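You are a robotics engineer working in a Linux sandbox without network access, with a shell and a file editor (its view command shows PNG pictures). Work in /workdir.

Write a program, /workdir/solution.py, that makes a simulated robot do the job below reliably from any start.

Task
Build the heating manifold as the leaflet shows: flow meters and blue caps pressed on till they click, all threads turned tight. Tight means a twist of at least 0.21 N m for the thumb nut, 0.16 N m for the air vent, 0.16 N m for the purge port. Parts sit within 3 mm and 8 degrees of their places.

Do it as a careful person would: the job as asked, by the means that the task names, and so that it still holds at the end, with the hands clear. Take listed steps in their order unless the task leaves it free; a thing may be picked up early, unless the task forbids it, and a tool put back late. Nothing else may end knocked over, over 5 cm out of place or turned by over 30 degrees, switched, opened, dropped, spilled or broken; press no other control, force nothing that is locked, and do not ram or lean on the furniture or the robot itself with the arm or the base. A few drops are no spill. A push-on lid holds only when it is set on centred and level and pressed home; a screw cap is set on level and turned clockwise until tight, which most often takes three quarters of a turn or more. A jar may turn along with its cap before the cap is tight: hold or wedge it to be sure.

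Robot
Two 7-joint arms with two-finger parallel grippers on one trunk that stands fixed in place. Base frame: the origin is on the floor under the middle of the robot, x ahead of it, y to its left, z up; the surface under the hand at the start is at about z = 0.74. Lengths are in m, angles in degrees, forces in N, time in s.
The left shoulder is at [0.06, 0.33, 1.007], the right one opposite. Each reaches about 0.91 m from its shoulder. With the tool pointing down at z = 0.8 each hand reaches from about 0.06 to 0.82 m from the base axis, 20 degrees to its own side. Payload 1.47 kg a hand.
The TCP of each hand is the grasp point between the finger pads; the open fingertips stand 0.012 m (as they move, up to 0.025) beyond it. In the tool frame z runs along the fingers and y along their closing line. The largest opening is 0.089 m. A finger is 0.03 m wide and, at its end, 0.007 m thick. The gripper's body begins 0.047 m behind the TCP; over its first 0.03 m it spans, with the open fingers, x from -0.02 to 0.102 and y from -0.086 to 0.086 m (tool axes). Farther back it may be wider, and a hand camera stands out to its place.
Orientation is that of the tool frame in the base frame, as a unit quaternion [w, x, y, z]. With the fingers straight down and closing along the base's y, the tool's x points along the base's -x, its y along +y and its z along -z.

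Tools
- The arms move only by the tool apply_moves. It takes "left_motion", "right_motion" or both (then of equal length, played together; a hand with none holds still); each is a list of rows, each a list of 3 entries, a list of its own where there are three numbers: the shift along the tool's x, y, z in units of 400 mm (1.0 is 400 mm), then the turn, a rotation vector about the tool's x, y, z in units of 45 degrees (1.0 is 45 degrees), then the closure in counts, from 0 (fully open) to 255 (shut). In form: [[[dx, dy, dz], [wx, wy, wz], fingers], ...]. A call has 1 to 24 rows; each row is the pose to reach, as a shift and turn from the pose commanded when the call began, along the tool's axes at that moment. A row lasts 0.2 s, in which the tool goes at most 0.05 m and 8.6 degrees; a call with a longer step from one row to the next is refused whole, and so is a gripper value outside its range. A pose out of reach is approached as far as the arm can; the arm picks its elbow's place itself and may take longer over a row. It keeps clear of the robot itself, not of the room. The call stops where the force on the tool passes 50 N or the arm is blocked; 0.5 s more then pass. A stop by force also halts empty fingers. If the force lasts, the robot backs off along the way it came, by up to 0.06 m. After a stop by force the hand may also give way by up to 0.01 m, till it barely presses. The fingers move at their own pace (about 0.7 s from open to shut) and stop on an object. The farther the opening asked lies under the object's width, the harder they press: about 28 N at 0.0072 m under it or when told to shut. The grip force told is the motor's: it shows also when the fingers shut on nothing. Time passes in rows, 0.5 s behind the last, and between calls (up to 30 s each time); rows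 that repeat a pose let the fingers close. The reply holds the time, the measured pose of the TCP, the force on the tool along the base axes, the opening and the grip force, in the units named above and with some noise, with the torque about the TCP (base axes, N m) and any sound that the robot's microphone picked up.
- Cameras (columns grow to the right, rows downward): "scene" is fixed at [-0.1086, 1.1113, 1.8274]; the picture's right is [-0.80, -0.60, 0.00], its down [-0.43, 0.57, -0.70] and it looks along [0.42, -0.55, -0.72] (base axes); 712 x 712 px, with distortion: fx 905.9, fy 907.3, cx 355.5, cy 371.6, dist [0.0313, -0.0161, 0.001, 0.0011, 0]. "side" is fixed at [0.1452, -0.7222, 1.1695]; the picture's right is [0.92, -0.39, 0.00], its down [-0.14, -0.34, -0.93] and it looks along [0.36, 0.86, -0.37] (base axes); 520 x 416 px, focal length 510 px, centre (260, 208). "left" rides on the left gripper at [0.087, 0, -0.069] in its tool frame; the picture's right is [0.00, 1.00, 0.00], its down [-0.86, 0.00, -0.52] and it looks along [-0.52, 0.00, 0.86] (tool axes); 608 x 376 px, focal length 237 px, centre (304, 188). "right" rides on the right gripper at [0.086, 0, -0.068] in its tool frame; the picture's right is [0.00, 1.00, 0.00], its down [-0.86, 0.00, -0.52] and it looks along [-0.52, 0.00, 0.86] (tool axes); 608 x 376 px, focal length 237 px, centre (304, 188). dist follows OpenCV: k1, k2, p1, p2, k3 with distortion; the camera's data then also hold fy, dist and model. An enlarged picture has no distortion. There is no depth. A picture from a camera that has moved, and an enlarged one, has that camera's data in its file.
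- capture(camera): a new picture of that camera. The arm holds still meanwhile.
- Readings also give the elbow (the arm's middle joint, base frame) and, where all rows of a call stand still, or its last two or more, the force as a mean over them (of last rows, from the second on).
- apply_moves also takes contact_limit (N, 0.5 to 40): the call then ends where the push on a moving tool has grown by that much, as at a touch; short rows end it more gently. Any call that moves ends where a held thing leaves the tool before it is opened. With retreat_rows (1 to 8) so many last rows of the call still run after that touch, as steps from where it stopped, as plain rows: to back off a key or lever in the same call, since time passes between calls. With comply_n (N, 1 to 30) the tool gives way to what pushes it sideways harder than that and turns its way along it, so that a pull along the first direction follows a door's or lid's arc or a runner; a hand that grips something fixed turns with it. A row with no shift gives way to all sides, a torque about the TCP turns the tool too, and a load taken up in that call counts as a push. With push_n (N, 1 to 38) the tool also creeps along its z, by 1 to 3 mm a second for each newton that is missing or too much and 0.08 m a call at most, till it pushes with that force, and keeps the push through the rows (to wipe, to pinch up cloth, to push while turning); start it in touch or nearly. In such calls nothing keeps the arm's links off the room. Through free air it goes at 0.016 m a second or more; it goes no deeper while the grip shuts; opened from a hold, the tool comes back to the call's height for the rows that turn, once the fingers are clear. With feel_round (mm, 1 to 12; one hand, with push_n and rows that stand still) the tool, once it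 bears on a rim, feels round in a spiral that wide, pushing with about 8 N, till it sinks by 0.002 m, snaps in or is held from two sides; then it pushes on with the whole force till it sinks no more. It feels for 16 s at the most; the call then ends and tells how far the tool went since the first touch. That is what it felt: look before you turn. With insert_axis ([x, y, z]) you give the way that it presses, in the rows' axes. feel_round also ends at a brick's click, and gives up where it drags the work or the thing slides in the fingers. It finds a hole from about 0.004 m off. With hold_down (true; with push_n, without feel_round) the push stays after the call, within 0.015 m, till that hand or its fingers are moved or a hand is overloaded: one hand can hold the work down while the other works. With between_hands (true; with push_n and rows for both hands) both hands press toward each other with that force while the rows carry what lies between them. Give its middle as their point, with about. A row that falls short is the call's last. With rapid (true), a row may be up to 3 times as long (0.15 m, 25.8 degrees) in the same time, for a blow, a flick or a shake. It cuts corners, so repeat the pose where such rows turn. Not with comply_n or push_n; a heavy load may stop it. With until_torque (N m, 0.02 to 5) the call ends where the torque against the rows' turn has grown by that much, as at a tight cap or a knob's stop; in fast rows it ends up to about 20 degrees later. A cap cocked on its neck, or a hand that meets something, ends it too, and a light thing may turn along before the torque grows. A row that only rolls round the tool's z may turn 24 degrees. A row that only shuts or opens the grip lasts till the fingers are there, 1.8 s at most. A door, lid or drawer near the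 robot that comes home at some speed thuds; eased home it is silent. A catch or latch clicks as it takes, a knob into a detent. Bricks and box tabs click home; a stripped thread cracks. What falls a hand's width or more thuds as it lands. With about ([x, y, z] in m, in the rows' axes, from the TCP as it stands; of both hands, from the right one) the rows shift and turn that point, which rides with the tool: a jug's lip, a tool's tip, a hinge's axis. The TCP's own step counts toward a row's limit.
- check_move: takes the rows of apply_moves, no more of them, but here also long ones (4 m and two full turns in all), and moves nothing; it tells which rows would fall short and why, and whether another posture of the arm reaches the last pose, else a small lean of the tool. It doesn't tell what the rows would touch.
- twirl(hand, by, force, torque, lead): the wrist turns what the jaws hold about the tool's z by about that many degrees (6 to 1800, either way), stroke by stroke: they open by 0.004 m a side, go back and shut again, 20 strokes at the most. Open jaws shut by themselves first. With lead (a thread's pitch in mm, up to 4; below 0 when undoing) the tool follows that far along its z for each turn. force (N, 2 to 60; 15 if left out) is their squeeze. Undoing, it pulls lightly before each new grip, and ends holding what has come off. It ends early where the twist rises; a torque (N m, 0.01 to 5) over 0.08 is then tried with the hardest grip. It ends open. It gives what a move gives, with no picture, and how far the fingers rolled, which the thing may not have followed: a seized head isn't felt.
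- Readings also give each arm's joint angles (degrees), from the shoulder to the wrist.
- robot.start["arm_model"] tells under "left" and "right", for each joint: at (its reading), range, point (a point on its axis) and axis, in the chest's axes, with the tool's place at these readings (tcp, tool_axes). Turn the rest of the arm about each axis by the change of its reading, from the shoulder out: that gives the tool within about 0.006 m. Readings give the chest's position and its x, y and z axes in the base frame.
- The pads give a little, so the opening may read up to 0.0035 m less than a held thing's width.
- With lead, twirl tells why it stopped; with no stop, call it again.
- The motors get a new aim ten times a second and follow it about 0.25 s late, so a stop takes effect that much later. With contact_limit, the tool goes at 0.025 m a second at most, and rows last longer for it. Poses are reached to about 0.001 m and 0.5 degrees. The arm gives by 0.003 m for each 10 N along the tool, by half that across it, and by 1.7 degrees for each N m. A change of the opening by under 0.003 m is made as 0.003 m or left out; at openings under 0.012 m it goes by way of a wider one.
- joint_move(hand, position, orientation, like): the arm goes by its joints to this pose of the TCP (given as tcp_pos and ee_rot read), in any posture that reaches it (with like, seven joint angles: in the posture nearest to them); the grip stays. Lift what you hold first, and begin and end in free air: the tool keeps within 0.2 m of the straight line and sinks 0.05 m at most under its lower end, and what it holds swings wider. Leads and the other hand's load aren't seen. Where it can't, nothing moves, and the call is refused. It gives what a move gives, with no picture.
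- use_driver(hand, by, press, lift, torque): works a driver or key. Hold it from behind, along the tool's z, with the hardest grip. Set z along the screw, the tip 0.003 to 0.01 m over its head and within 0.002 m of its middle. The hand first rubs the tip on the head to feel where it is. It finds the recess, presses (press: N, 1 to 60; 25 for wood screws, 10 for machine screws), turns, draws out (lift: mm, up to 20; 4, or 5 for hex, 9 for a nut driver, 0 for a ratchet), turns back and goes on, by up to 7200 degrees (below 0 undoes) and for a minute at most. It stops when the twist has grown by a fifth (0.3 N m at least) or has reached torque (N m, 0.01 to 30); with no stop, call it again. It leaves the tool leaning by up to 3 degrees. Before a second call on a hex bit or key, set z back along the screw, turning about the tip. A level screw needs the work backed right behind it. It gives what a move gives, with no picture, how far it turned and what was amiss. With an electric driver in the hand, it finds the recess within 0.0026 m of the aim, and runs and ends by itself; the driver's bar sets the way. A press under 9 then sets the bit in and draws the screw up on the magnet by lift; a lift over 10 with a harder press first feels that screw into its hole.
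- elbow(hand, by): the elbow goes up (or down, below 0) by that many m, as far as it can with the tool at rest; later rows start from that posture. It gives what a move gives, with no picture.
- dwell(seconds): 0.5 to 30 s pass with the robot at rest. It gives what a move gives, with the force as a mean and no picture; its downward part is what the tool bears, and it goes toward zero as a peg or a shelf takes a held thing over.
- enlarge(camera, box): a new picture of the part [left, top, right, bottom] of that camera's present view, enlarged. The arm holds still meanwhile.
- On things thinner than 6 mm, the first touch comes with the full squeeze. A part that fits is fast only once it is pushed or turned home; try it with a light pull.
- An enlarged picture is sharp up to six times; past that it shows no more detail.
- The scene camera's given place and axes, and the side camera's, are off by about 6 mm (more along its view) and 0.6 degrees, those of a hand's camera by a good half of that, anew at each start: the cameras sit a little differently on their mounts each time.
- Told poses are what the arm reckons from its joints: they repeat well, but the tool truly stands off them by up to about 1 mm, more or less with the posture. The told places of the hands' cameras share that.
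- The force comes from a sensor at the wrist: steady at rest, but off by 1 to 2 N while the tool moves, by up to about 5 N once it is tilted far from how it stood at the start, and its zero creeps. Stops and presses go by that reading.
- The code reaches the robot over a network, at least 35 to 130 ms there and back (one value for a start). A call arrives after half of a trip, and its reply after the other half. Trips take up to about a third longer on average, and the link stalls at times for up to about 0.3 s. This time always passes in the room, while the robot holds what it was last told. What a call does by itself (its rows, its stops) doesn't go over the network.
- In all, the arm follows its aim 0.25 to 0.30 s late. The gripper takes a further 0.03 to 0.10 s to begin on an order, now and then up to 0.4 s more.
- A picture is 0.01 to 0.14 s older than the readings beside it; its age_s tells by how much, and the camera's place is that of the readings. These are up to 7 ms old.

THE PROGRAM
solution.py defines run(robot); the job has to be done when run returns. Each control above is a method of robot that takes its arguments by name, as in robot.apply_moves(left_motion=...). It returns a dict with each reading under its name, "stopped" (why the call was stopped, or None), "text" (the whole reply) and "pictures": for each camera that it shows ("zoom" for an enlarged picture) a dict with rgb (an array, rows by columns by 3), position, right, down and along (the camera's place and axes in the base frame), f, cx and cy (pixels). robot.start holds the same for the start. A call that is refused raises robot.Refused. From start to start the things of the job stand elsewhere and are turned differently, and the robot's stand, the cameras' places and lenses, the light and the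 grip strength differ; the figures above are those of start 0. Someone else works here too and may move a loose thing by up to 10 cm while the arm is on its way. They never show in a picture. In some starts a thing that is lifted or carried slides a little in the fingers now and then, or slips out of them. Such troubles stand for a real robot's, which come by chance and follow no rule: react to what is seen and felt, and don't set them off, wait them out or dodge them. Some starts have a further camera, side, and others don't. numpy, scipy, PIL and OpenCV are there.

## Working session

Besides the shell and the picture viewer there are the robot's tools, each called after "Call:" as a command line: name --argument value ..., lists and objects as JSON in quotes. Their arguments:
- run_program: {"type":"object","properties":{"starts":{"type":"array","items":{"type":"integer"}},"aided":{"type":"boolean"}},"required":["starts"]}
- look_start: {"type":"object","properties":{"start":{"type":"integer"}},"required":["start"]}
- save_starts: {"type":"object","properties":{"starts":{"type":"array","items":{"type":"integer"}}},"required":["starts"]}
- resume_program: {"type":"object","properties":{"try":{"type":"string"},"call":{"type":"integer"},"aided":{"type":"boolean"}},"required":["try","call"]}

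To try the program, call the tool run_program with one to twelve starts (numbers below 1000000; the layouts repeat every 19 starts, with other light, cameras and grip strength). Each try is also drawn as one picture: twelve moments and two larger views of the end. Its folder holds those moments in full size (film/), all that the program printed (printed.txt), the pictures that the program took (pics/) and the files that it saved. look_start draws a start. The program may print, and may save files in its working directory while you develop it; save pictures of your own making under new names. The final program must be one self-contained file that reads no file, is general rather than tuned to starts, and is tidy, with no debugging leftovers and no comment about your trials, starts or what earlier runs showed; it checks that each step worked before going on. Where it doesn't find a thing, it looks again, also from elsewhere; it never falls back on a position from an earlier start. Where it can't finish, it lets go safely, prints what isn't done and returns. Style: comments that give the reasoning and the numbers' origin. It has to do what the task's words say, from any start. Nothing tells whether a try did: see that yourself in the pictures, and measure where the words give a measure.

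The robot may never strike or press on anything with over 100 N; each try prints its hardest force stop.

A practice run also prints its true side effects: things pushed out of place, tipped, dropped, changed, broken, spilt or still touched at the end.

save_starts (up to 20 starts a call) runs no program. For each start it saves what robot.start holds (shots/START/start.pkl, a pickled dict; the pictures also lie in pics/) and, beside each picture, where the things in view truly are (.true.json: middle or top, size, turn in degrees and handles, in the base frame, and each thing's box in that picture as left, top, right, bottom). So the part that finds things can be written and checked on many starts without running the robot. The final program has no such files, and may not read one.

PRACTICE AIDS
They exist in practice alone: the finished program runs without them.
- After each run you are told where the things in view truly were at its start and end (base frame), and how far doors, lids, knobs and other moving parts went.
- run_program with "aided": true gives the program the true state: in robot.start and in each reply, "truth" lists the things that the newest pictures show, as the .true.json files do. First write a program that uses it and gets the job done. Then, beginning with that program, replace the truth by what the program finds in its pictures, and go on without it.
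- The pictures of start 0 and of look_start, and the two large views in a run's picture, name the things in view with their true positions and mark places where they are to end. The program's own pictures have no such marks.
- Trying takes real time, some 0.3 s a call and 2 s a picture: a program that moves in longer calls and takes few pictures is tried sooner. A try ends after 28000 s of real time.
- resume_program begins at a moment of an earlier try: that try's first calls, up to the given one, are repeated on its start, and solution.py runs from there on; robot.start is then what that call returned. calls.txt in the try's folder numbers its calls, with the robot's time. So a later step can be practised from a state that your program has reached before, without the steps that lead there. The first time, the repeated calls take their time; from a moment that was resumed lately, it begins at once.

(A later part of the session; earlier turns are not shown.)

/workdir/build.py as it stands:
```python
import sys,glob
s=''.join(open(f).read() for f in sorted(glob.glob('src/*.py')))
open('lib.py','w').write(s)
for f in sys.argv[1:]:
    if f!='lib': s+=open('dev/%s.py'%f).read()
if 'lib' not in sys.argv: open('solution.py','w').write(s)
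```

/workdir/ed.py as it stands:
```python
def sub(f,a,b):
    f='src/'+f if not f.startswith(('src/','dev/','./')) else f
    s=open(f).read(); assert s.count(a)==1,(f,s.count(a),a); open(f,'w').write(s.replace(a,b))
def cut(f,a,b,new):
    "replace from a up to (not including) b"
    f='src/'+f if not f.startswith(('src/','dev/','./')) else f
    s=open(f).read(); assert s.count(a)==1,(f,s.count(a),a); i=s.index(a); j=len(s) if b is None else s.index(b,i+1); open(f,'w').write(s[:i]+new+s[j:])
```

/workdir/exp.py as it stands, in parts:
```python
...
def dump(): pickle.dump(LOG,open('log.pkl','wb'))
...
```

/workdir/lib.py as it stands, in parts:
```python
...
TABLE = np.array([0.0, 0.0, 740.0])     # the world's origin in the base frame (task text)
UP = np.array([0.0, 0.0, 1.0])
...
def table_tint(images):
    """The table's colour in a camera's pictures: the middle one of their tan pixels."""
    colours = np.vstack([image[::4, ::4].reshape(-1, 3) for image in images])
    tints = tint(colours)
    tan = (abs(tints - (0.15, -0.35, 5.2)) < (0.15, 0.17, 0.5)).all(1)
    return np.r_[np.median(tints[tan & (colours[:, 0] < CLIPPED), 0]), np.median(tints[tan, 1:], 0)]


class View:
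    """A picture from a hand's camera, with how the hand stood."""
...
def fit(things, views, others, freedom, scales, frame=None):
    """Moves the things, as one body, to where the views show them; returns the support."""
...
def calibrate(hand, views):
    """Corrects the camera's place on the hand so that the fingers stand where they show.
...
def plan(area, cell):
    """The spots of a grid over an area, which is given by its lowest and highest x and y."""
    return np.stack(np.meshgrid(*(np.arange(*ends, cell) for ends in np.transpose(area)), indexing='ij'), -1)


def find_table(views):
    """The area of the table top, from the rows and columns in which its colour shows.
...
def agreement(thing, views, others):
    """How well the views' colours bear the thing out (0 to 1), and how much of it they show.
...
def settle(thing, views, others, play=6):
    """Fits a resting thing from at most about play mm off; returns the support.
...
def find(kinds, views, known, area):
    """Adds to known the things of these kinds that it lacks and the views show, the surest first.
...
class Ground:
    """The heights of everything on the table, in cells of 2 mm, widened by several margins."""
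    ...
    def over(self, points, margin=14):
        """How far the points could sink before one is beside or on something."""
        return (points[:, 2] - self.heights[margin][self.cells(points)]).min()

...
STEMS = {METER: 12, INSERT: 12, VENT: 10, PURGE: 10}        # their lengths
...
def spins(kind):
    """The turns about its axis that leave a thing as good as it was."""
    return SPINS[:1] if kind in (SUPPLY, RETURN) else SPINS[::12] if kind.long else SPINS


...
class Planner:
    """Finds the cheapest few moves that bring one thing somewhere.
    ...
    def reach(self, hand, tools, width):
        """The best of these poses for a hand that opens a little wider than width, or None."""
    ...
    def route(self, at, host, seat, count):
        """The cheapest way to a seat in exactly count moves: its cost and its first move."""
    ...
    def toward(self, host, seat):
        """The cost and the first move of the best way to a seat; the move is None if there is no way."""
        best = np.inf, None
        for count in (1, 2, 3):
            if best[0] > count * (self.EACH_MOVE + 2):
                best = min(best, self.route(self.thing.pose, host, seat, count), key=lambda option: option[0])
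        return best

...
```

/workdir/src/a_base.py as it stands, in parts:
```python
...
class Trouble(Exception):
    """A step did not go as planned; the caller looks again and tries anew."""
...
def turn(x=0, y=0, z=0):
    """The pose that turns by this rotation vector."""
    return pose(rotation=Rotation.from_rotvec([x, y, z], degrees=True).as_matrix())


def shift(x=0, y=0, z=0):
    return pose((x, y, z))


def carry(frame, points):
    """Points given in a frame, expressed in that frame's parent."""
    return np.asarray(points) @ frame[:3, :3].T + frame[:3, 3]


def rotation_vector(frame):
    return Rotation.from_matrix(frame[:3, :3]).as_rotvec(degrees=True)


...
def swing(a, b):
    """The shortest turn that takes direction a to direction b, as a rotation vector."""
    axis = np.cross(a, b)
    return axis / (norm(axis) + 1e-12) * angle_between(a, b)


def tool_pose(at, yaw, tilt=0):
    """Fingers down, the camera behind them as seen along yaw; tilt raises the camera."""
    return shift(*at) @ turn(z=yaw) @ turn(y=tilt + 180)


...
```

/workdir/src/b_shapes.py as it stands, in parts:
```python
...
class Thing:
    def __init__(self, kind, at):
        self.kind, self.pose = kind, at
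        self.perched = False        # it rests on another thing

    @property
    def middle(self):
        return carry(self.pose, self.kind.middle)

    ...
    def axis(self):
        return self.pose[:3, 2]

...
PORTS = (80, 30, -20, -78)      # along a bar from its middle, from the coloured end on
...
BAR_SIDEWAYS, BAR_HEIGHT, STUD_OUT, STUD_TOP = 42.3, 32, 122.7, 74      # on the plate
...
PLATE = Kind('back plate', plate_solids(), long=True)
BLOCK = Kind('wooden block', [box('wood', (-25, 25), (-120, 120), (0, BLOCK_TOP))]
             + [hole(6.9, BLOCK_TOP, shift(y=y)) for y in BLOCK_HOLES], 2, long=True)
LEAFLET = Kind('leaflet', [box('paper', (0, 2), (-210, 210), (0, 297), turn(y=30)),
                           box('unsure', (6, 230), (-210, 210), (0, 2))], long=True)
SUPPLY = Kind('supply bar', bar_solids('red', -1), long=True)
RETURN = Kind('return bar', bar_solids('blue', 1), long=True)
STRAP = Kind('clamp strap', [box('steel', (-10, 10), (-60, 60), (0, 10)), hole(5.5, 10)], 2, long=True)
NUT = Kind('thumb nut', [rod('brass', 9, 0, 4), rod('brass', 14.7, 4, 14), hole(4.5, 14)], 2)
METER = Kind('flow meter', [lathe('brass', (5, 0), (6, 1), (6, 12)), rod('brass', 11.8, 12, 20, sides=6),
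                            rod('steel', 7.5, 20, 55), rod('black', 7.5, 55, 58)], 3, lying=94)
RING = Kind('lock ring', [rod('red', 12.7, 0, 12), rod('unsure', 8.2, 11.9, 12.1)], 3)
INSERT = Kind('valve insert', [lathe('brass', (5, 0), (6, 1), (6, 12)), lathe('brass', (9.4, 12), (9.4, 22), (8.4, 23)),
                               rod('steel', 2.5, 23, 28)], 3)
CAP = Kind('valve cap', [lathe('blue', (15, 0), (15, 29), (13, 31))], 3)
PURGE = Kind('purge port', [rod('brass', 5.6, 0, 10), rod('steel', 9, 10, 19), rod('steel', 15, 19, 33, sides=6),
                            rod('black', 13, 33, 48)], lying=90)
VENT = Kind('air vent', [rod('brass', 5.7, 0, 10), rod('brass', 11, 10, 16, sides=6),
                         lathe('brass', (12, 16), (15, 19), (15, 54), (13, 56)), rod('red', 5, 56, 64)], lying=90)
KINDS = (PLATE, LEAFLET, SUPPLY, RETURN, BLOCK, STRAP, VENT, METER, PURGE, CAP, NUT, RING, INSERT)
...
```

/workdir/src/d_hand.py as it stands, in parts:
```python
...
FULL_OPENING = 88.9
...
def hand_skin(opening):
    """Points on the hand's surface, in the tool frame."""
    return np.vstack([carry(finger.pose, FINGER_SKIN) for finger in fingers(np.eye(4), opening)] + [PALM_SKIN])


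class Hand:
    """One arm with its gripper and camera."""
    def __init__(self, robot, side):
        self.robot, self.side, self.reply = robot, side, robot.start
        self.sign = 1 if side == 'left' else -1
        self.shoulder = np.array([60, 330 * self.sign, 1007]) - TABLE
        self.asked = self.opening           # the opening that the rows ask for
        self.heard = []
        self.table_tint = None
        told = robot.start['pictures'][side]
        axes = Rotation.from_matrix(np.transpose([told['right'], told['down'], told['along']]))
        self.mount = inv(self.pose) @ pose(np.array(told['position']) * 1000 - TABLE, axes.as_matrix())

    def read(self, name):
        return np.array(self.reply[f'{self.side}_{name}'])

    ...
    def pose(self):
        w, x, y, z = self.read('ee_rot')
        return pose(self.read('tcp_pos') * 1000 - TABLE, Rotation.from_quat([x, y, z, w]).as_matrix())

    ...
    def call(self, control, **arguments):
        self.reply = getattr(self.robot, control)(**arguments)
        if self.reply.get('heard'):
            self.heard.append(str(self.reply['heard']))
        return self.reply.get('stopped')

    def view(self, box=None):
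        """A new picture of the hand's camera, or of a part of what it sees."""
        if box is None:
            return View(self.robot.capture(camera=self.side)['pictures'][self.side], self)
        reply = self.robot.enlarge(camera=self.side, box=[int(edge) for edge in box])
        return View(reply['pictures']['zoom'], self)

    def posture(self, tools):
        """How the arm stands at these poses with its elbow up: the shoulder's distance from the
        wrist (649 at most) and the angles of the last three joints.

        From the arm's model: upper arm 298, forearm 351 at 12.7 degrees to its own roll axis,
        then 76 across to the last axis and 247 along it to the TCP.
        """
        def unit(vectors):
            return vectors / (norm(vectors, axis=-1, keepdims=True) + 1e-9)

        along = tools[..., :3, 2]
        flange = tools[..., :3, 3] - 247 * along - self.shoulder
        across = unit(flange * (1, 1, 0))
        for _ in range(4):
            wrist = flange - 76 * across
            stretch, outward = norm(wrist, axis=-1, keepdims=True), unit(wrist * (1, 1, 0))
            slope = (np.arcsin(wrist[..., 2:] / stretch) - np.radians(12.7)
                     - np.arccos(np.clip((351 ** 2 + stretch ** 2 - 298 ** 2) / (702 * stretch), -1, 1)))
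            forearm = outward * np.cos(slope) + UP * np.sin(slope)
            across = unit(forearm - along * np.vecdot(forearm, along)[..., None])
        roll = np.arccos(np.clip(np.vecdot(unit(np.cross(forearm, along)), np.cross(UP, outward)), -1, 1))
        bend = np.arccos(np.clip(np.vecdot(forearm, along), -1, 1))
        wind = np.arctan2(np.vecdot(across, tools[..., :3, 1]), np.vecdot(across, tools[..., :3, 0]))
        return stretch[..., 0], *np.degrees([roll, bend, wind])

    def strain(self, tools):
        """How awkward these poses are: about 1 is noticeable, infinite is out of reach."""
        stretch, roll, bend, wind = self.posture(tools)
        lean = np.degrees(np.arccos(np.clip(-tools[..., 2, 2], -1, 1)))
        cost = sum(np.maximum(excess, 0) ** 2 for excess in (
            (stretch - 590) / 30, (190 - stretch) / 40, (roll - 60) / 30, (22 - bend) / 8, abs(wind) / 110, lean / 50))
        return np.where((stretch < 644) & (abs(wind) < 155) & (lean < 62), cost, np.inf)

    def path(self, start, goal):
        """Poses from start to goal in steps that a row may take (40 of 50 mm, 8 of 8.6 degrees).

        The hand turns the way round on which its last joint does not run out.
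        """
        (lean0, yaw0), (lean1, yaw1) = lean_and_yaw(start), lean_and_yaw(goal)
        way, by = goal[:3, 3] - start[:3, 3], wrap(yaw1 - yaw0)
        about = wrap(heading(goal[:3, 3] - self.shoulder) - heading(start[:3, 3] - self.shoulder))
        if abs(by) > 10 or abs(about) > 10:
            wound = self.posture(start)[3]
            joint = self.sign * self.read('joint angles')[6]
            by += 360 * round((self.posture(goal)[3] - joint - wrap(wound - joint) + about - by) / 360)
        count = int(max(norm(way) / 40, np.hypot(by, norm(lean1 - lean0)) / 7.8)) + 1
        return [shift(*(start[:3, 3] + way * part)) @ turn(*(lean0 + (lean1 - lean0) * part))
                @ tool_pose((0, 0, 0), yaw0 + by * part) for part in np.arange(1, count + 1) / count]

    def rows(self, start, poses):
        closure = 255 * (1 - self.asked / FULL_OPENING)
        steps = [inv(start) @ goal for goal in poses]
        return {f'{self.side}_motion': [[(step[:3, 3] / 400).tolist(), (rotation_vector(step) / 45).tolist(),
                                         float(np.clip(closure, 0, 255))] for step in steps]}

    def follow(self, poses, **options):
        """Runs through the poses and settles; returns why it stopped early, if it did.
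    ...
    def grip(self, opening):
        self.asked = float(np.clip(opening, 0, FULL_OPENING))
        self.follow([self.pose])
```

```bash
cd /workdir && python3 - <<'E'
from ed import *
sub('b_shapes.py',"""        self.perched = False        # it rests on another thing
""","""        self.perched = False        # it happens to rest on another thing
        self.host = None            # the thing that it was put in or on
""")
cut('d_hand.py',"    def view(self, box=None):","    def posture(",'''    def view(self):
        return View(self.robot.capture(camera=self.side)['pictures'][self.side], self)

    def zoom(self, centre, times):
        """A new picture of the part round a pixel, enlarged."""
        half = self.size / 2 / times
        centre = np.clip(centre, half, self.size - half)
        reply = self.robot.enlarge(camera=self.side, box=[int(edge) for edge in (*centre - half, *centre + half)])
        return View(reply['pictures']['zoom'], self)

    def close_up(self, points, most=3):
        """A new picture that just takes in these points."""
        local = carry(inv(self.pose @ self.mount), points)
        pixels = np.clip(local[:, :2] / np.maximum(local[:, 2:], 1) * self.focal + self.size / 2, 0, self.size)
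        times = np.clip((self.size / (np.ptp(pixels, axis=0) + 40)).min(), 1.05, most)
        return self.zoom((pixels.min(0) + pixels.max(0)) / 2, times)

''')
sub('d_hand.py',"""        self.heard = []
        self.table_tint = None
        told = robot.start['pictures'][side]
""","""        self.load, self.in_hand = None, None        # the thing held, and its pose in the tool frame
        self.heard = ''
        self.table_tint = None
        told = robot.start['pictures'][side]
        self.size, self.focal = np.array(np.shape(told['rgb'])[1::-1]), told['f']
""")
sub('d_hand.py',"""        if self.reply.get('heard'):
            self.heard.append(str(self.reply['heard']))
""","""        self.heard += str(self.reply.get('heard') or '')
        if self.load:
            self.load.pose = self.pose @ self.in_hand
""")
sub('d_hand.py',"""    def path(self, start, goal):
        \"\"\"Poses from start to goal in steps that a row may take (40 of 50 mm, 8 of 8.6 degrees).

        The hand turns the way round on which its last joint does not run out.
""","""    def path(self, start, goal, bow=0):
        \"\"\"Poses from start to goal in steps that a row may take (40 of 50 mm, 8 of 8.6 degrees).

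        The hand turns the way round on which its last joint does not run out.
        In its middle the way is bent away from the shoulder by bow.
""")
cut('d_hand.py',"        count = int(max(norm(way) / 40","    def rows(",'''        outward = (start[:3, 3] + way / 2 - self.shoulder) * (1, 1, 0)
        count = int(max((norm(way) + np.pi * abs(bow)) / 40, np.hypot(by, norm(lean1 - lean0)) / 7.8)) + 1
        return [shift(*(start[:3, 3] + way * part + outward / norm(outward) * bow * np.sin(np.pi * part)))
                @ turn(*(lean0 + (lean1 - lean0) * part)) @ tool_pose((0, 0, 0), yaw0 + by * part)
                for part in np.arange(1, count + 1) / count]

''')
s=open('src/d_hand.py').read()
s+='''
    def force(self):
        """The force on the tool at rest."""
        if f'{self.side}_mean force' not in self.reply:
            self.call('dwell', seconds=0.5)
        return self.read('mean force')

    def nudge(self, step, roll=0):
        """Moves the commanded pose by a small step and a turn about the vertical, and rests."""
        self.call('apply_moves', **self.rows(self.pose, [shift(*step) @ self.pose @ turn(z=roll)] * 3))

    def raise_elbow(self):
        """Brings the elbow back over the line from shoulder to hand; it drifts off as the arm works."""
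        outward = np.cross(UP, self.at - self.shoulder)
        if abs((self.read('elbow') * 1000 - TABLE - self.shoulder) @ outward) > 110 * norm(outward):
            self.call('elbow', hand=self.side, by=0.2)
'''
open('src/d_hand.py','w').write(s)
E
cat > src/f_bench.py <<'E'


# ------------------------------------------------------- knowing the table

# Where each hand looks from, so that the pictures overlap and cover all that the arms can reach.
LOOKOUTS = {'left': ((330, 250), (500, 250), (500, 560), (330, 560)),
            'right': ((330, -20), (500, -20), (500, -280), (330, -280))}
PARKS = {'left': (280, 620), 'right': (280, -420)}


def lookout(x, y):
    """A pose from which the camera sees about 500 by 350 mm round a spot, steeply from above."""
    return tool_pose((x, y, 300), 180, np.interp(x, (330, 500), (20, 31)))


class Bench:
    """What is known of the things on the table, and how the hands get about over them."""

    def __init__(self, robot):
        self.hands = [Hand(robot, side) for side in ('left', 'right')]
        self.things, self.area, self.spots = [], None, []

    def all(self, kind):
        return [thing for thing in self.things if thing.kind is kind]

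    def group(self, host):
        """A thing with all that has been put in or on it."""
        return [host] + [rider for thing in self.things if thing.host is host for rider in self.group(thing)]

    def apart_from(self, things):
        return [thing for thing in self.things if thing not in things]

    def survey(self):
        """Looks over the whole table with both hands and finds the things on it."""
        first, views = [View(hand.robot.start['pictures'][hand.side], hand) for hand in self.hands], []
        for hand in self.hands[::-1]:
            own, close = [], []
            for spot, opening in zip(LOOKOUTS[hand.side], (60, 30, 45, 10)):
                self.travel(hand, lookout(*spot))
                own.append(hand.zoom((304, 141), 4 / 3))        # leaves out the gripper's body
                hand.grip(opening)
                close.append(hand.zoom((304, 242 + opening / 3), 304 / (80 + 0.8 * opening)))
                hand.grip(FULL_OPENING)
            calibrate(hand, close)
            hand.table_tint = table_tint([view.image for view in own])
            views += own
        self.area = find_table(views)
        find([PLATE, LEAFLET, SUPPLY, RETURN, BLOCK], views + first, self.things, self.area)
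        find(KINDS, views, self.things, self.area)
        # The table's edges are not known well, but between the parts there surely is table.
        walls = ConvexHull([thing.middle[:2] for thing in self.things if thing.kind is not LEAFLET]).equations
        spots = plan(self.area, 50).reshape(-1, 2)
        self.spots = sorted(spots[(spots @ walls[:, :2].T + walls[:, 2]).max(1) < 0], key=lambda spot: norm(spot - (420, 150)))

    def travel(self, hand, goal):
        """Goes up, across and down to the goal, or to as low over it as is well clear of everything."""
        for other in self.hands:
            park = tool_pose((*PARKS[other.side], 300), 180)
            if other is not hand and self.things and norm(other.at - park[:3, 3]) > 30:
                self.cross(other, park)
        self.cross(hand, goal)

    def cross(self, hand, goal):
        ground, start = Ground(self.apart_from([hand.load])), hand.pose
        body = np.vstack([hand_skin(round(hand.opening)), hand_skin(round(max(hand.asked, hand.opening)))])
        if hand.load:
            body = np.vstack([body, carry(hand.in_hand, hand.load.kind.corners)])

        def floor(tool):
            """The least height of the TCP: 25 mm over what is known, and 60 for what is not."""
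            points = carry(tool, body)
            return tool[2, 3] - min(ground.over(points) - 25, points[:, 2].min() - 60)

        def at_height(tool, height):
            return shift(z=height - tool[2, 3]) @ tool

        routes = []
        for bow in (0, -70, 70, -140, 140):
            poses = [start] + hand.path(start, goal, bow)
            between = [pose((a[:3, 3] + b[:3, 3]) / 2, a[:3, :3]) for a, b in zip(poses, poses[1:])]
            height = max(min(start[2, 3], goal[2, 3]), *map(floor, poses + between))
            poses = [at_height(tool, height) for tool in poses]
            routes.append((np.minimum(hand.strain(np.array(poses)), 20).max() + height / 50 + abs(bow) / 200, poses))
        poses = min(routes, key=lambda route: route[0])[1]
        goal = at_height(goal, max(goal[2, 3], floor(goal)))
        # The arm follows a row late, so it rests at the corners in order not to cut them.
        stopped = hand.follow(hand.path(start, poses[0]) + poses + poses[-1:] + hand.path(poses[-1], goal))
        hand.raise_elbow()
        if stopped:
            raise Trouble(f'the {hand.side} hand was stopped on its way: {stopped}')

    def refit(self, host, views, play=2):
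        """Fits a thing with its riders anew; the told height of the hand is only good to 1 mm."""
        group = self.group(host)
        return fit(group, views, self.apart_from(group), (play, play, 0.7, 0.1, 0.1, play / 2),
                   [scale for scale in (4, 2, 1, 0.5) if scale <= play])
E
cat > src/g_work.py <<'E'


# ---------------------------------------------------------------- handling

# How far over its seat a part first meets its host, and how far it then sinks by its own weight.
ENTRIES = {SUPPLY: (17, 17), RETURN: (17, 17), STRAP: (26, 26), NUT: (16, 9), METER: (12, 10), RING: (38, 38),
           INSERT: (12, 1.3), CAP: (15, 5), PURGE: (10, 3), VENT: (10, 3)}


def lined_up(tool, in_hand, stop, kind):
    """The tool pose nearest to this one that has the held thing at a stop."""
    held = tool @ in_hand
    if kind.long:
        goal = min((stop @ spin for spin in spins(kind)), key=lambda goal: norm(rotation_vector(goal @ inv(held))))
    else:
        goal = pose(stop[:3, 3], (turn(*swing(held[:3, 2], stop[:3, 2])) @ held)[:3, :3])
    return goal @ inv(in_hand)


class Fitter(Bench):
    """Takes parts and puts them where they belong."""

    def take(self, thing, move):
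        hand, planned = move.hand, thing.pose
        hand.asked = FULL_OPENING
        self.travel(hand, shift(z=80) @ move.take.tool)
        views = [hand.view(), hand.close_up(thing.corners)]
        support = settle(thing, views[1:], self.things, 6)
        colour, shown = agreement(thing, views, self.things)
        self.note('look', thing, views, support, colour, shown, thing.middle - carry(planned, thing.kind.middle))
        if support * colour < 0.2:
            raise Trouble(f'the {thing.kind.name} is not where it was')
        tool = thing.pose @ inv(planned) @ move.take.tool
        if not thing.kind.long and abs(thing.axis[2]) > 0.7:
            tool = shift(*(thing.pose - planned)[:3, 3]) @ move.take.tool
        hand.asked = move.take.opening
        hand.move(shift(z=35) @ tool)
        hand.move(tool, contact_limit=8)
        error = inv(hand.pose) @ tool
        if norm(error[:3, 3]) > 3:
            raise Trouble(f'the fingers met something on their way down to the {thing.kind.name}')
        hand.grip(0)
        if not -4 < hand.opening - move.width < 5:
            raise Trouble(f'the fingers shut to {hand.opening:.0f} mm on the {thing.kind.name}')
        hand.load, hand.in_hand = thing, shift(error[0, 3], 0, error[2, 3]) @ inv(tool) @ thing.pose
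        thing.host, thing.perched = None, False
        hand.follow([shift(z=lift) @ hand.pose for lift in (5, 15, 30)])

    def put(self, thing, move):
        """Lowers the held thing to its stop; returns how high over it the thing came to rest."""
        hand, host = move.hand, move.host
        entry, sink = (0, 0) if not host else (STEMS[thing.kind],) * 2 if host.kind is BLOCK else ENTRIES[thing.kind]
        seat = inv(host.pose) @ move.stop if host else move.stop

        def stop():
            return host.pose @ seat if host else seat

        def aim(height):
            return shift(z=height) @ lined_up(move.give.tool, hand.in_hand, stop(), thing.kind)

        self.travel(hand, aim(entry + 6))
        for attempt in range(3):
            hand.move(aim(entry + 6))
            before, was = hand.in_hand, stop()
            view = hand.close_up(np.vstack([thing.corners, carry(stop(), thing.kind.corners)]), 2.2)
            held = fit([thing], [view], self.apart_from([thing]), (0.7, 0.3, 2, 0.3, 3, 0.3), (3, 2, 1, 0.5), hand.pose)
            hand.in_hand = inv(hand.pose) @ thing.pose
            support = self.refit(host, [view], 4) if host else 1
            self.note('line', thing, [view], held, support, (hand.in_hand @ inv(before))[:3, 3], rotation_vector(hand.in_hand @ inv(before)), (stop() - was)[:3, 3])
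            hand.move(aim(entry + 3))
            hand.move(aim(-4), contact_limit=4)
            height = thing.pose[2, 3] - stop()[2, 3]
            self.note('down', thing, [], height, (thing.pose - stop())[:2, 3], hand.force())
            if height < entry - sink + 3:
                return height
            hand.move(shift(z=8) @ hand.pose)
        raise Trouble(f'the {thing.kind.name} does not go in')

    def release(self, hand, opening):
        hand.load = None
        hand.grip(opening)

    def press(self, hand, most, done, step=2.5, twist=0):
        """Pushes straight down, ever harder, till done() or a force of most; returns whether done.

        The arm gives sideways under a push (by about 0.3 mm for each N), which is taken back at each step.
        """
        hand.nudge(UP)
        rest = hand.force()
        for count in range(25):
            push = hand.force() - rest
            self.note('press', hand.load, [], hand.at, push, hand.heard)
            if done() or push[2] > most and not twist:
                break
            hand.nudge((0.3 * push[0], 0.3 * push[1], -step * (push[2] < most)), twist * (-1) ** count * (1 if count else 0.5))
        return done()

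    def click(self, thing, move, seat):
        hand = move.hand
        hand.heard = ''
        self.press(hand, 38, lambda: hand.heard)

    def wring(self, thing, move, seat):
        self.press(move.hand, 8, lambda: thing.pose[2, 3] < seat[2, 3] + 0.3, twist=22)

    def screw(self, thing, move, seat):
        hand = move.hand
        torque, lead = (0.32, 1.25) if thing.kind is NUT else (0.25, 1.0)
        hand.load = None
        for _ in range(3):
            stopped = hand.call('twirl', hand=hand.side, by=1800, force=15, torque=torque, lead=lead)
            self.note('twirl', thing, [], hand.at, stopped, hand.reply['text'][-300:])
            if stopped:
                break
        hand.asked = hand.opening

    def inspect(self, thing, hand):
        """Looks at a thing that has just been put down; returns how far it is from where it should be."""
        view, should = hand.close_up(thing.corners, 2.2), thing.pose
        freedom = (1.5, 1.5, 0.5, 0.1, 0.1, 1) if thing.kind.long else (0.2, 0.2, 4, 0.5, 0.5, 10)
        host_support = self.refit(thing.host, [view]) if thing.host else 1
        should = thing.pose
        support = fit([thing], [view], self.apart_from([thing]), freedom, (4, 2, 1, 0.5))
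        self.note('inspect', thing, [view], host_support, support, agreement(thing, [view], self.things), (thing.pose - should)[:3, 3])

    def shift_once(self, thing, move, finish=None):
        hand = move.hand
        self.take(thing, move)
        seat = inv(move.host.pose) @ move.stop if move.host else move.stop
        self.put(thing, move)
        stop = move.host.pose @ seat if move.host else seat
        rest = lined_up(hand.pose, hand.in_hand, stop, thing.kind) @ hand.in_hand
        if finish:
            finish(self, thing, move, stop)
        self.release(hand, move.give.opening)
        thing.pose, thing.host = rest, move.host
        hand.move(shift(z=50) @ hand.pose)
        hand.grip(FULL_OPENING)
        self.inspect(thing, hand)

    def build(self, step):
        host = self.all(step.host)[0]
        for _ in range(6):
            loose = [thing for thing in self.all(step.kind) if not thing.host or thing.host.kind is BLOCK]
            plans = [(*Planner(thing, self.hands, self.things, self.spots).toward(host, host.pose @ step.seat), thing)
                     for thing in loose]
            cost, move, thing = min(plans, key=lambda plan: plan[0])
            if move is None:
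                raise Trouble(f'no way to get at a {step.kind.name}')
            self.note('plan', thing, [], move.hand.side, thing.middle, cost, move.host and move.host.kind.name,
                      [round(np.degrees(np.arcsin(reach.tool[2, 0]))) for reach in (move.take, move.give)])
            self.shift_once(thing, move, step.finish if move.host is host else None)
            if move.host is host:
                return
        raise Trouble('too many moves')


# ------------------------------------------------------------------- the job

class Step(NamedTuple):
    kind: Kind
    host: Kind
    seat: np.ndarray        # in the host's frame
    finish: object = None


STUDS = (STUD_OUT, -STUD_OUT)
STEPS = [Step(SUPPLY, PLATE, shift(-BAR_SIDEWAYS, 0, BAR_HEIGHT)), Step(RETURN, PLATE, shift(BAR_SIDEWAYS, 0, BAR_HEIGHT)),
         *(Step(STRAP, PLATE, shift(0, y, 48) @ turn(z=90)) for y in STUDS),
         *(Step(NUT, PLATE, shift(0, y, 58), Fitter.screw) for y in STUDS),
         *(Step(METER, SUPPLY, shift(0, y, 18), Fitter.click) for y in PORTS[:3]),
         *(Step(RING, SUPPLY, shift(0, y, 38)) for y in PORTS[:3]),
         *(Step(INSERT, RETURN, shift(0, y, 18), Fitter.wring) for y in PORTS[:3]),
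         *(Step(CAP, RETURN, shift(0, y, 30), Fitter.click) for y in PORTS[:3]),
         Step(PURGE, RETURN, shift(0, PORTS[3], 20), Fitter.screw), Step(VENT, SUPPLY, shift(0, PORTS[3], 20), Fitter.screw)]


def run(robot):
    fitter = Fitter(robot)
    fitter.survey()
    for step in STEPS:
        fitter.build(step)
E
cat > dev/trace.py <<'E'


# ---- development trace
import pickle, traceback, time as _time
np.set_printoptions(precision=1, suppress=True, linewidth=220)
_N=[0,0]; _OUT=open('out.txt','a',buffering=1)
def _fmt(a): return '%.2f'%a if isinstance(a,(float,np.floating)) else '('+' '.join(map(_fmt,a))+')' if isinstance(a,tuple) else str(a)
def say(*a): _OUT.write('%d '%_N[0]+' '.join(map(_fmt,a))+'\n')
def _state(b): return dict(things=[(t.kind.name,t.pose,t.perched,b.things.index(t.host) if t.host in b.things else None) for t in b.things],area=b.area,spots=b.spots,hands=[(h.mount,h.table_tint,h.asked) for h in b.hands])
def _note(self,tag,thing,views,*a):
    names=[]
    for v in views:
        _N[1]+=1; names.append('n%03d'%_N[1])
        pickle.dump(dict(jpg=v.raw,f=v.focal,cx=v.centre[0]+.5,cy=v.centre[1]+.5,tool=v.tool,opening=v.opening,side=v.hand.side,tag=tag,index=self.things.index(thing) if thing in self.things else None,**_state(self)),open(names[-1]+'.pkl','wb'))
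    say(tag,thing.kind.name.split()[-1] if thing else '',*names,*a)
Bench.note=_note
_vi=View.__init__
def _view_init(self,picture,hand): _vi(self,picture,hand); self.raw=cv2.imencode('.png',np.asarray(picture['rgb']))[1]
View.__init__=_view_init
class _Robot:
    def __init__(s,r): s.r=r; s.start=r.start; s.Refused=r.Refused
    def __getattr__(s,name):
        def call(**k):
            _N[0]+=1; r=getattr(s.r,name)(**k)
            if r.get('stopped') and not k.get('contact_limit') and name!='twirl': say('  stopped',name,r['stopped'][:150])
            if r.get('heard'): say('  heard',r['heard'])
            return r
        return call
_cross=Bench.cross
def _cross2(self,hand,goal):
    _cross(self,hand,goal); e=norm((hand.at-goal[:3,3])[:2]); a=norm(rotation_vector(hand.pose@inv(goal)))
    if e>3 or a>2: say('  SHORT',hand.side,goal[:3,3],e,a,hand.read('joint angles'))
Bench.cross=_cross2
_run=run
def run(robot):
    try: _run(_Robot(robot))
    except Exception: say(traceback.format_exc()[-700:])
    say('end, cpu',_time.process_time())
E
python3 build.py trace && python3 -c "import solution" && rm -f out.txt
```

```text
(no output)
```

Call:
run_program --starts '[0,1,3]'

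```text
start 0: the program ran to its end; ended at 607 s after 191 calls; force stops 0; side effects: none; picture: runs/020_start0/film.png
truly, at the start (base frame, m): back plate middle [0.452, 0.273, 0.777], turned -90.0 degrees; supply bar middle [0.451, 0.473, 0.764], turned 0.0 degrees; return bar middle [0.49, 0.0, 0.764], turned -1.0 degrees; clamp strap middle [0.322, 0.348, 0.745], turned -7.0 degrees; clamp strap middle [0.312, 0.21, 0.745], turned -9.0 degrees; lock ring middle [0.297, 0.681, 0.746], turned 53.0 degrees; valve insert middle [0.298, -0.233, 0.754], turned 32.0 degrees; lock ring middle [0.33, 0.738, 0.746], turned 57.0 degrees; valve insert middle [0.317, 0.072, 0.754], turned 54.0 degrees; lock ring middle [0.491, 0.655, 0.746], turned -175.0 degrees; valve insert middle [0.421, 0.087, 0.754], turned 44.0 degrees; thumb nut middle [0.607, 0.14, 0.747], turned 133.0 degrees; thumb nut middle [0.673, -0.105, 0.747], turned 84.0 degrees; flow meter middle [0.672, 0.62, 0.749], turned 134.0 degrees; valve cap middle [0.464, -0.289, 0.756], turned 177.0 degrees; flow meter middle [0.369, 0.663, 0.749], turned -164.0 degrees
truly, at the end (base frame, m): back plate middle [0.452, 0.273, 0.777], turned -90.0 degrees; supply bar middle [0.402, 0.281, 0.778], turned -90.0 degrees; return bar middle [0.502, 0.281, 0.778], turned -91.0 degrees; clamp strap middle [0.451, 0.15, 0.793], turned -91.0 degrees; clamp strap middle [0.454, 0.394, 0.793], turned 89.0 degrees; lock ring middle [0.297, 0.681, 0.746], turned 53.0 degrees; valve insert middle [0.298, -0.233, 0.754], turned 32.0 degrees; lock ring middle [0.33, 0.738, 0.746], turned 57.0 degrees; valve insert middle [0.317, 0.072, 0.754], turned 54.0 degrees; lock ring middle [0.491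, 0.655, 0.746], turned -175.0 degrees; valve insert middle [0.421, 0.087, 0.754], turned 44.0 degrees; thumb nut middle [0.453, 0.395, 0.805], turned 130.0 degrees; thumb nut middle [0.451, 0.151, 0.805], turned 88.0 degrees; flow meter middle [0.534, 0.541, 0.769], turned 91.0 degrees; valve cap middle [0.464, -0.289, 0.756], turned 177.0 degrees; flow meter middle [0.369, 0.663, 0.749], turned -164.0 degrees

start 1: the program ran to its end; ended at 565 s after 183 calls; force stops 0; side effects: mf meter is still touched; picture: runs/020_start1/film.png
truly, at the start (base frame, m): back plate middle [0.404, 0.171, 0.777], turned -94.0 degrees; supply bar middle [0.456, 0.397, 0.764], turned 0.0 degrees; return bar middle [0.398, -0.053, 0.764], turned 4.0 degrees; clamp strap middle [0.245, 0.327, 0.745], turned 167.0 degrees; clamp strap middle [0.254, 0.145, 0.745], turned -14.0 degrees; lock ring middle [0.632, 0.629, 0.746], turned -114.0 degrees; valve insert middle [0.506, -0.222, 0.754], turned 6.0 degrees; lock ring middle [0.232, 0.464, 0.746], turned -172.0 degrees; valve insert middle [0.595, 0.101, 0.754], turned -151.0 degrees; lock ring middle [0.399, 0.595, 0.746], turned -47.0 degrees; valve insert middle [0.262, -0.206, 0.754], turned 130.0 degrees; thumb nut middle [0.567, 0.181, 0.747], turned 62.0 degrees; thumb nut middle [0.565, 0.293, 0.747], turned -155.0 degrees; flow meter middle [0.646, 0.488, 0.749], turned -140.0 degrees; valve cap middle [0.579, -0.139, 0.756], turned -165.0 degrees; flow meter middle [0.285, 0.634, 0.749], turned -85.0 degrees
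truly, at the end (base frame, m): back plate middle [0.403, 0.171, 0.777], turned -94.0 degrees; supply bar middle [0.354, 0.183, 0.778], turned -94.0 degrees; return bar middle [0.453, 0.175, 0.778], turned -94.0 degrees; clamp strap middle [0.394, 0.048, 0.793], turned 86.0 degrees; clamp strap middle [0.412, 0.291, 0.793], turned 86.0 degrees; lock ring middle [0.632, 0.629, 0.746], turned -114.0 degrees; valve insert middle [0.506, -0.222, 0.754], turned 6.0 degrees; lock ring middle [0.232, 0.464, 0.746], turned -172.0 degrees; valve insert middle [0.595, 0.101, 0.754], turned -151.0 degrees; lock ring middle [0.399, 0.595, 0.746], turned -47.0 degrees; valve insert middle [0.262, -0.206, 0.754], turned 130.0 degrees; thumb nut middle [0.394, 0.049, 0.805], turned 4.0 degrees; thumb nut middle [0.412, 0.292, 0.805], turned 170.0 degrees; flow meter middle [0.646, 0.488, 0.749], turned -140.0 degrees; valve cap middle [0.579, -0.139, 0.756], turned -165.0 degrees; flow meter middle [0.285, 0.634, 0.749], turned -85.0 degrees

start 3: the program ran to its end; ended at 22 s after 12 calls; force stops 1, the hardest at 56 N; side effects: none; picture: runs/020_start3/film.png
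truly, at the start (base frame, m): back plate middle [0.415, 0.145, 0.777], turned -90.0 degrees; supply bar middle [0.442, 0.366, 0.764], turned 2.0 degrees; return bar middle [0.401, -0.082, 0.764], turned 0.0 degrees; clamp strap middle [0.592, 0.23, 0.745], turned -158.0 degrees; clamp strap middle [0.272, 0.012, 0.745], turned -130.0 degrees; lock ring middle [0.379, 0.579, 0.746], turned -151.0 degrees; valve insert middle [0.29, -0.365, 0.754], turned -82.0 degrees; lock ring middle [0.287, 0.297, 0.746], turned -123.0 degrees; valve insert middle [0.539, 0.038, 0.754], turned 165.0 degrees; lock ring middle [0.228, 0.393, 0.746], turned 173.0 degrees; valve insert middle [0.585, -0.16, 0.754], turned -10.0 degrees; thumb nut middle [0.584, 0.525, 0.747], turned 88.0 degrees; thumb nut middle [0.599, -0.02, 0.747], turned -33.0 degrees; flow meter middle [0.24, 0.159, 0.749], turned -73.0 degrees; valve cap middle [0.565, -0.264, 0.756], turned 135.0 degrees; flow meter middle [0.322, 0.659, 0.749], turned -132.0 degrees
truly, at the end (base frame, m): back plate middle [0.415, 0.145, 0.777], turned -90.0 degrees; supply bar middle [0.442, 0.366, 0.764], turned 2.0 degrees; return bar middle [0.401, -0.082, 0.764], turned 0.0 degrees; clamp strap middle [0.592, 0.23, 0.745], turned -158.0 degrees; clamp strap middle [0.272, 0.012, 0.745], turned -130.0 degrees; lock ring middle [0.379, 0.579, 0.746], turned -151.0 degrees; valve insert middle [0.29, -0.365, 0.754], turned -82.0 degrees; lock ring middle [0.287, 0.297, 0.746], turned -123.0 degrees; valve insert middle [0.539, 0.038, 0.754], turned 165.0 degrees; lock ring middle [0.228, 0.393, 0.746], turned 173.0 degrees; valve insert middle [0.585, -0.16, 0.754], turned -10.0 degrees; thumb nut middle [0.584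, 0.525, 0.747], turned 88.0 degrees; thumb nut middle [0.599, -0.02, 0.747], turned -33.0 degrees; flow meter middle [0.24, 0.159, 0.749], turned -73.0 degrees; valve cap middle [0.565, -0.264, 0.756], turned 135.0 degrees; flow meter middle [0.322, 0.659, 0.749], turned -132.0 degrees
```

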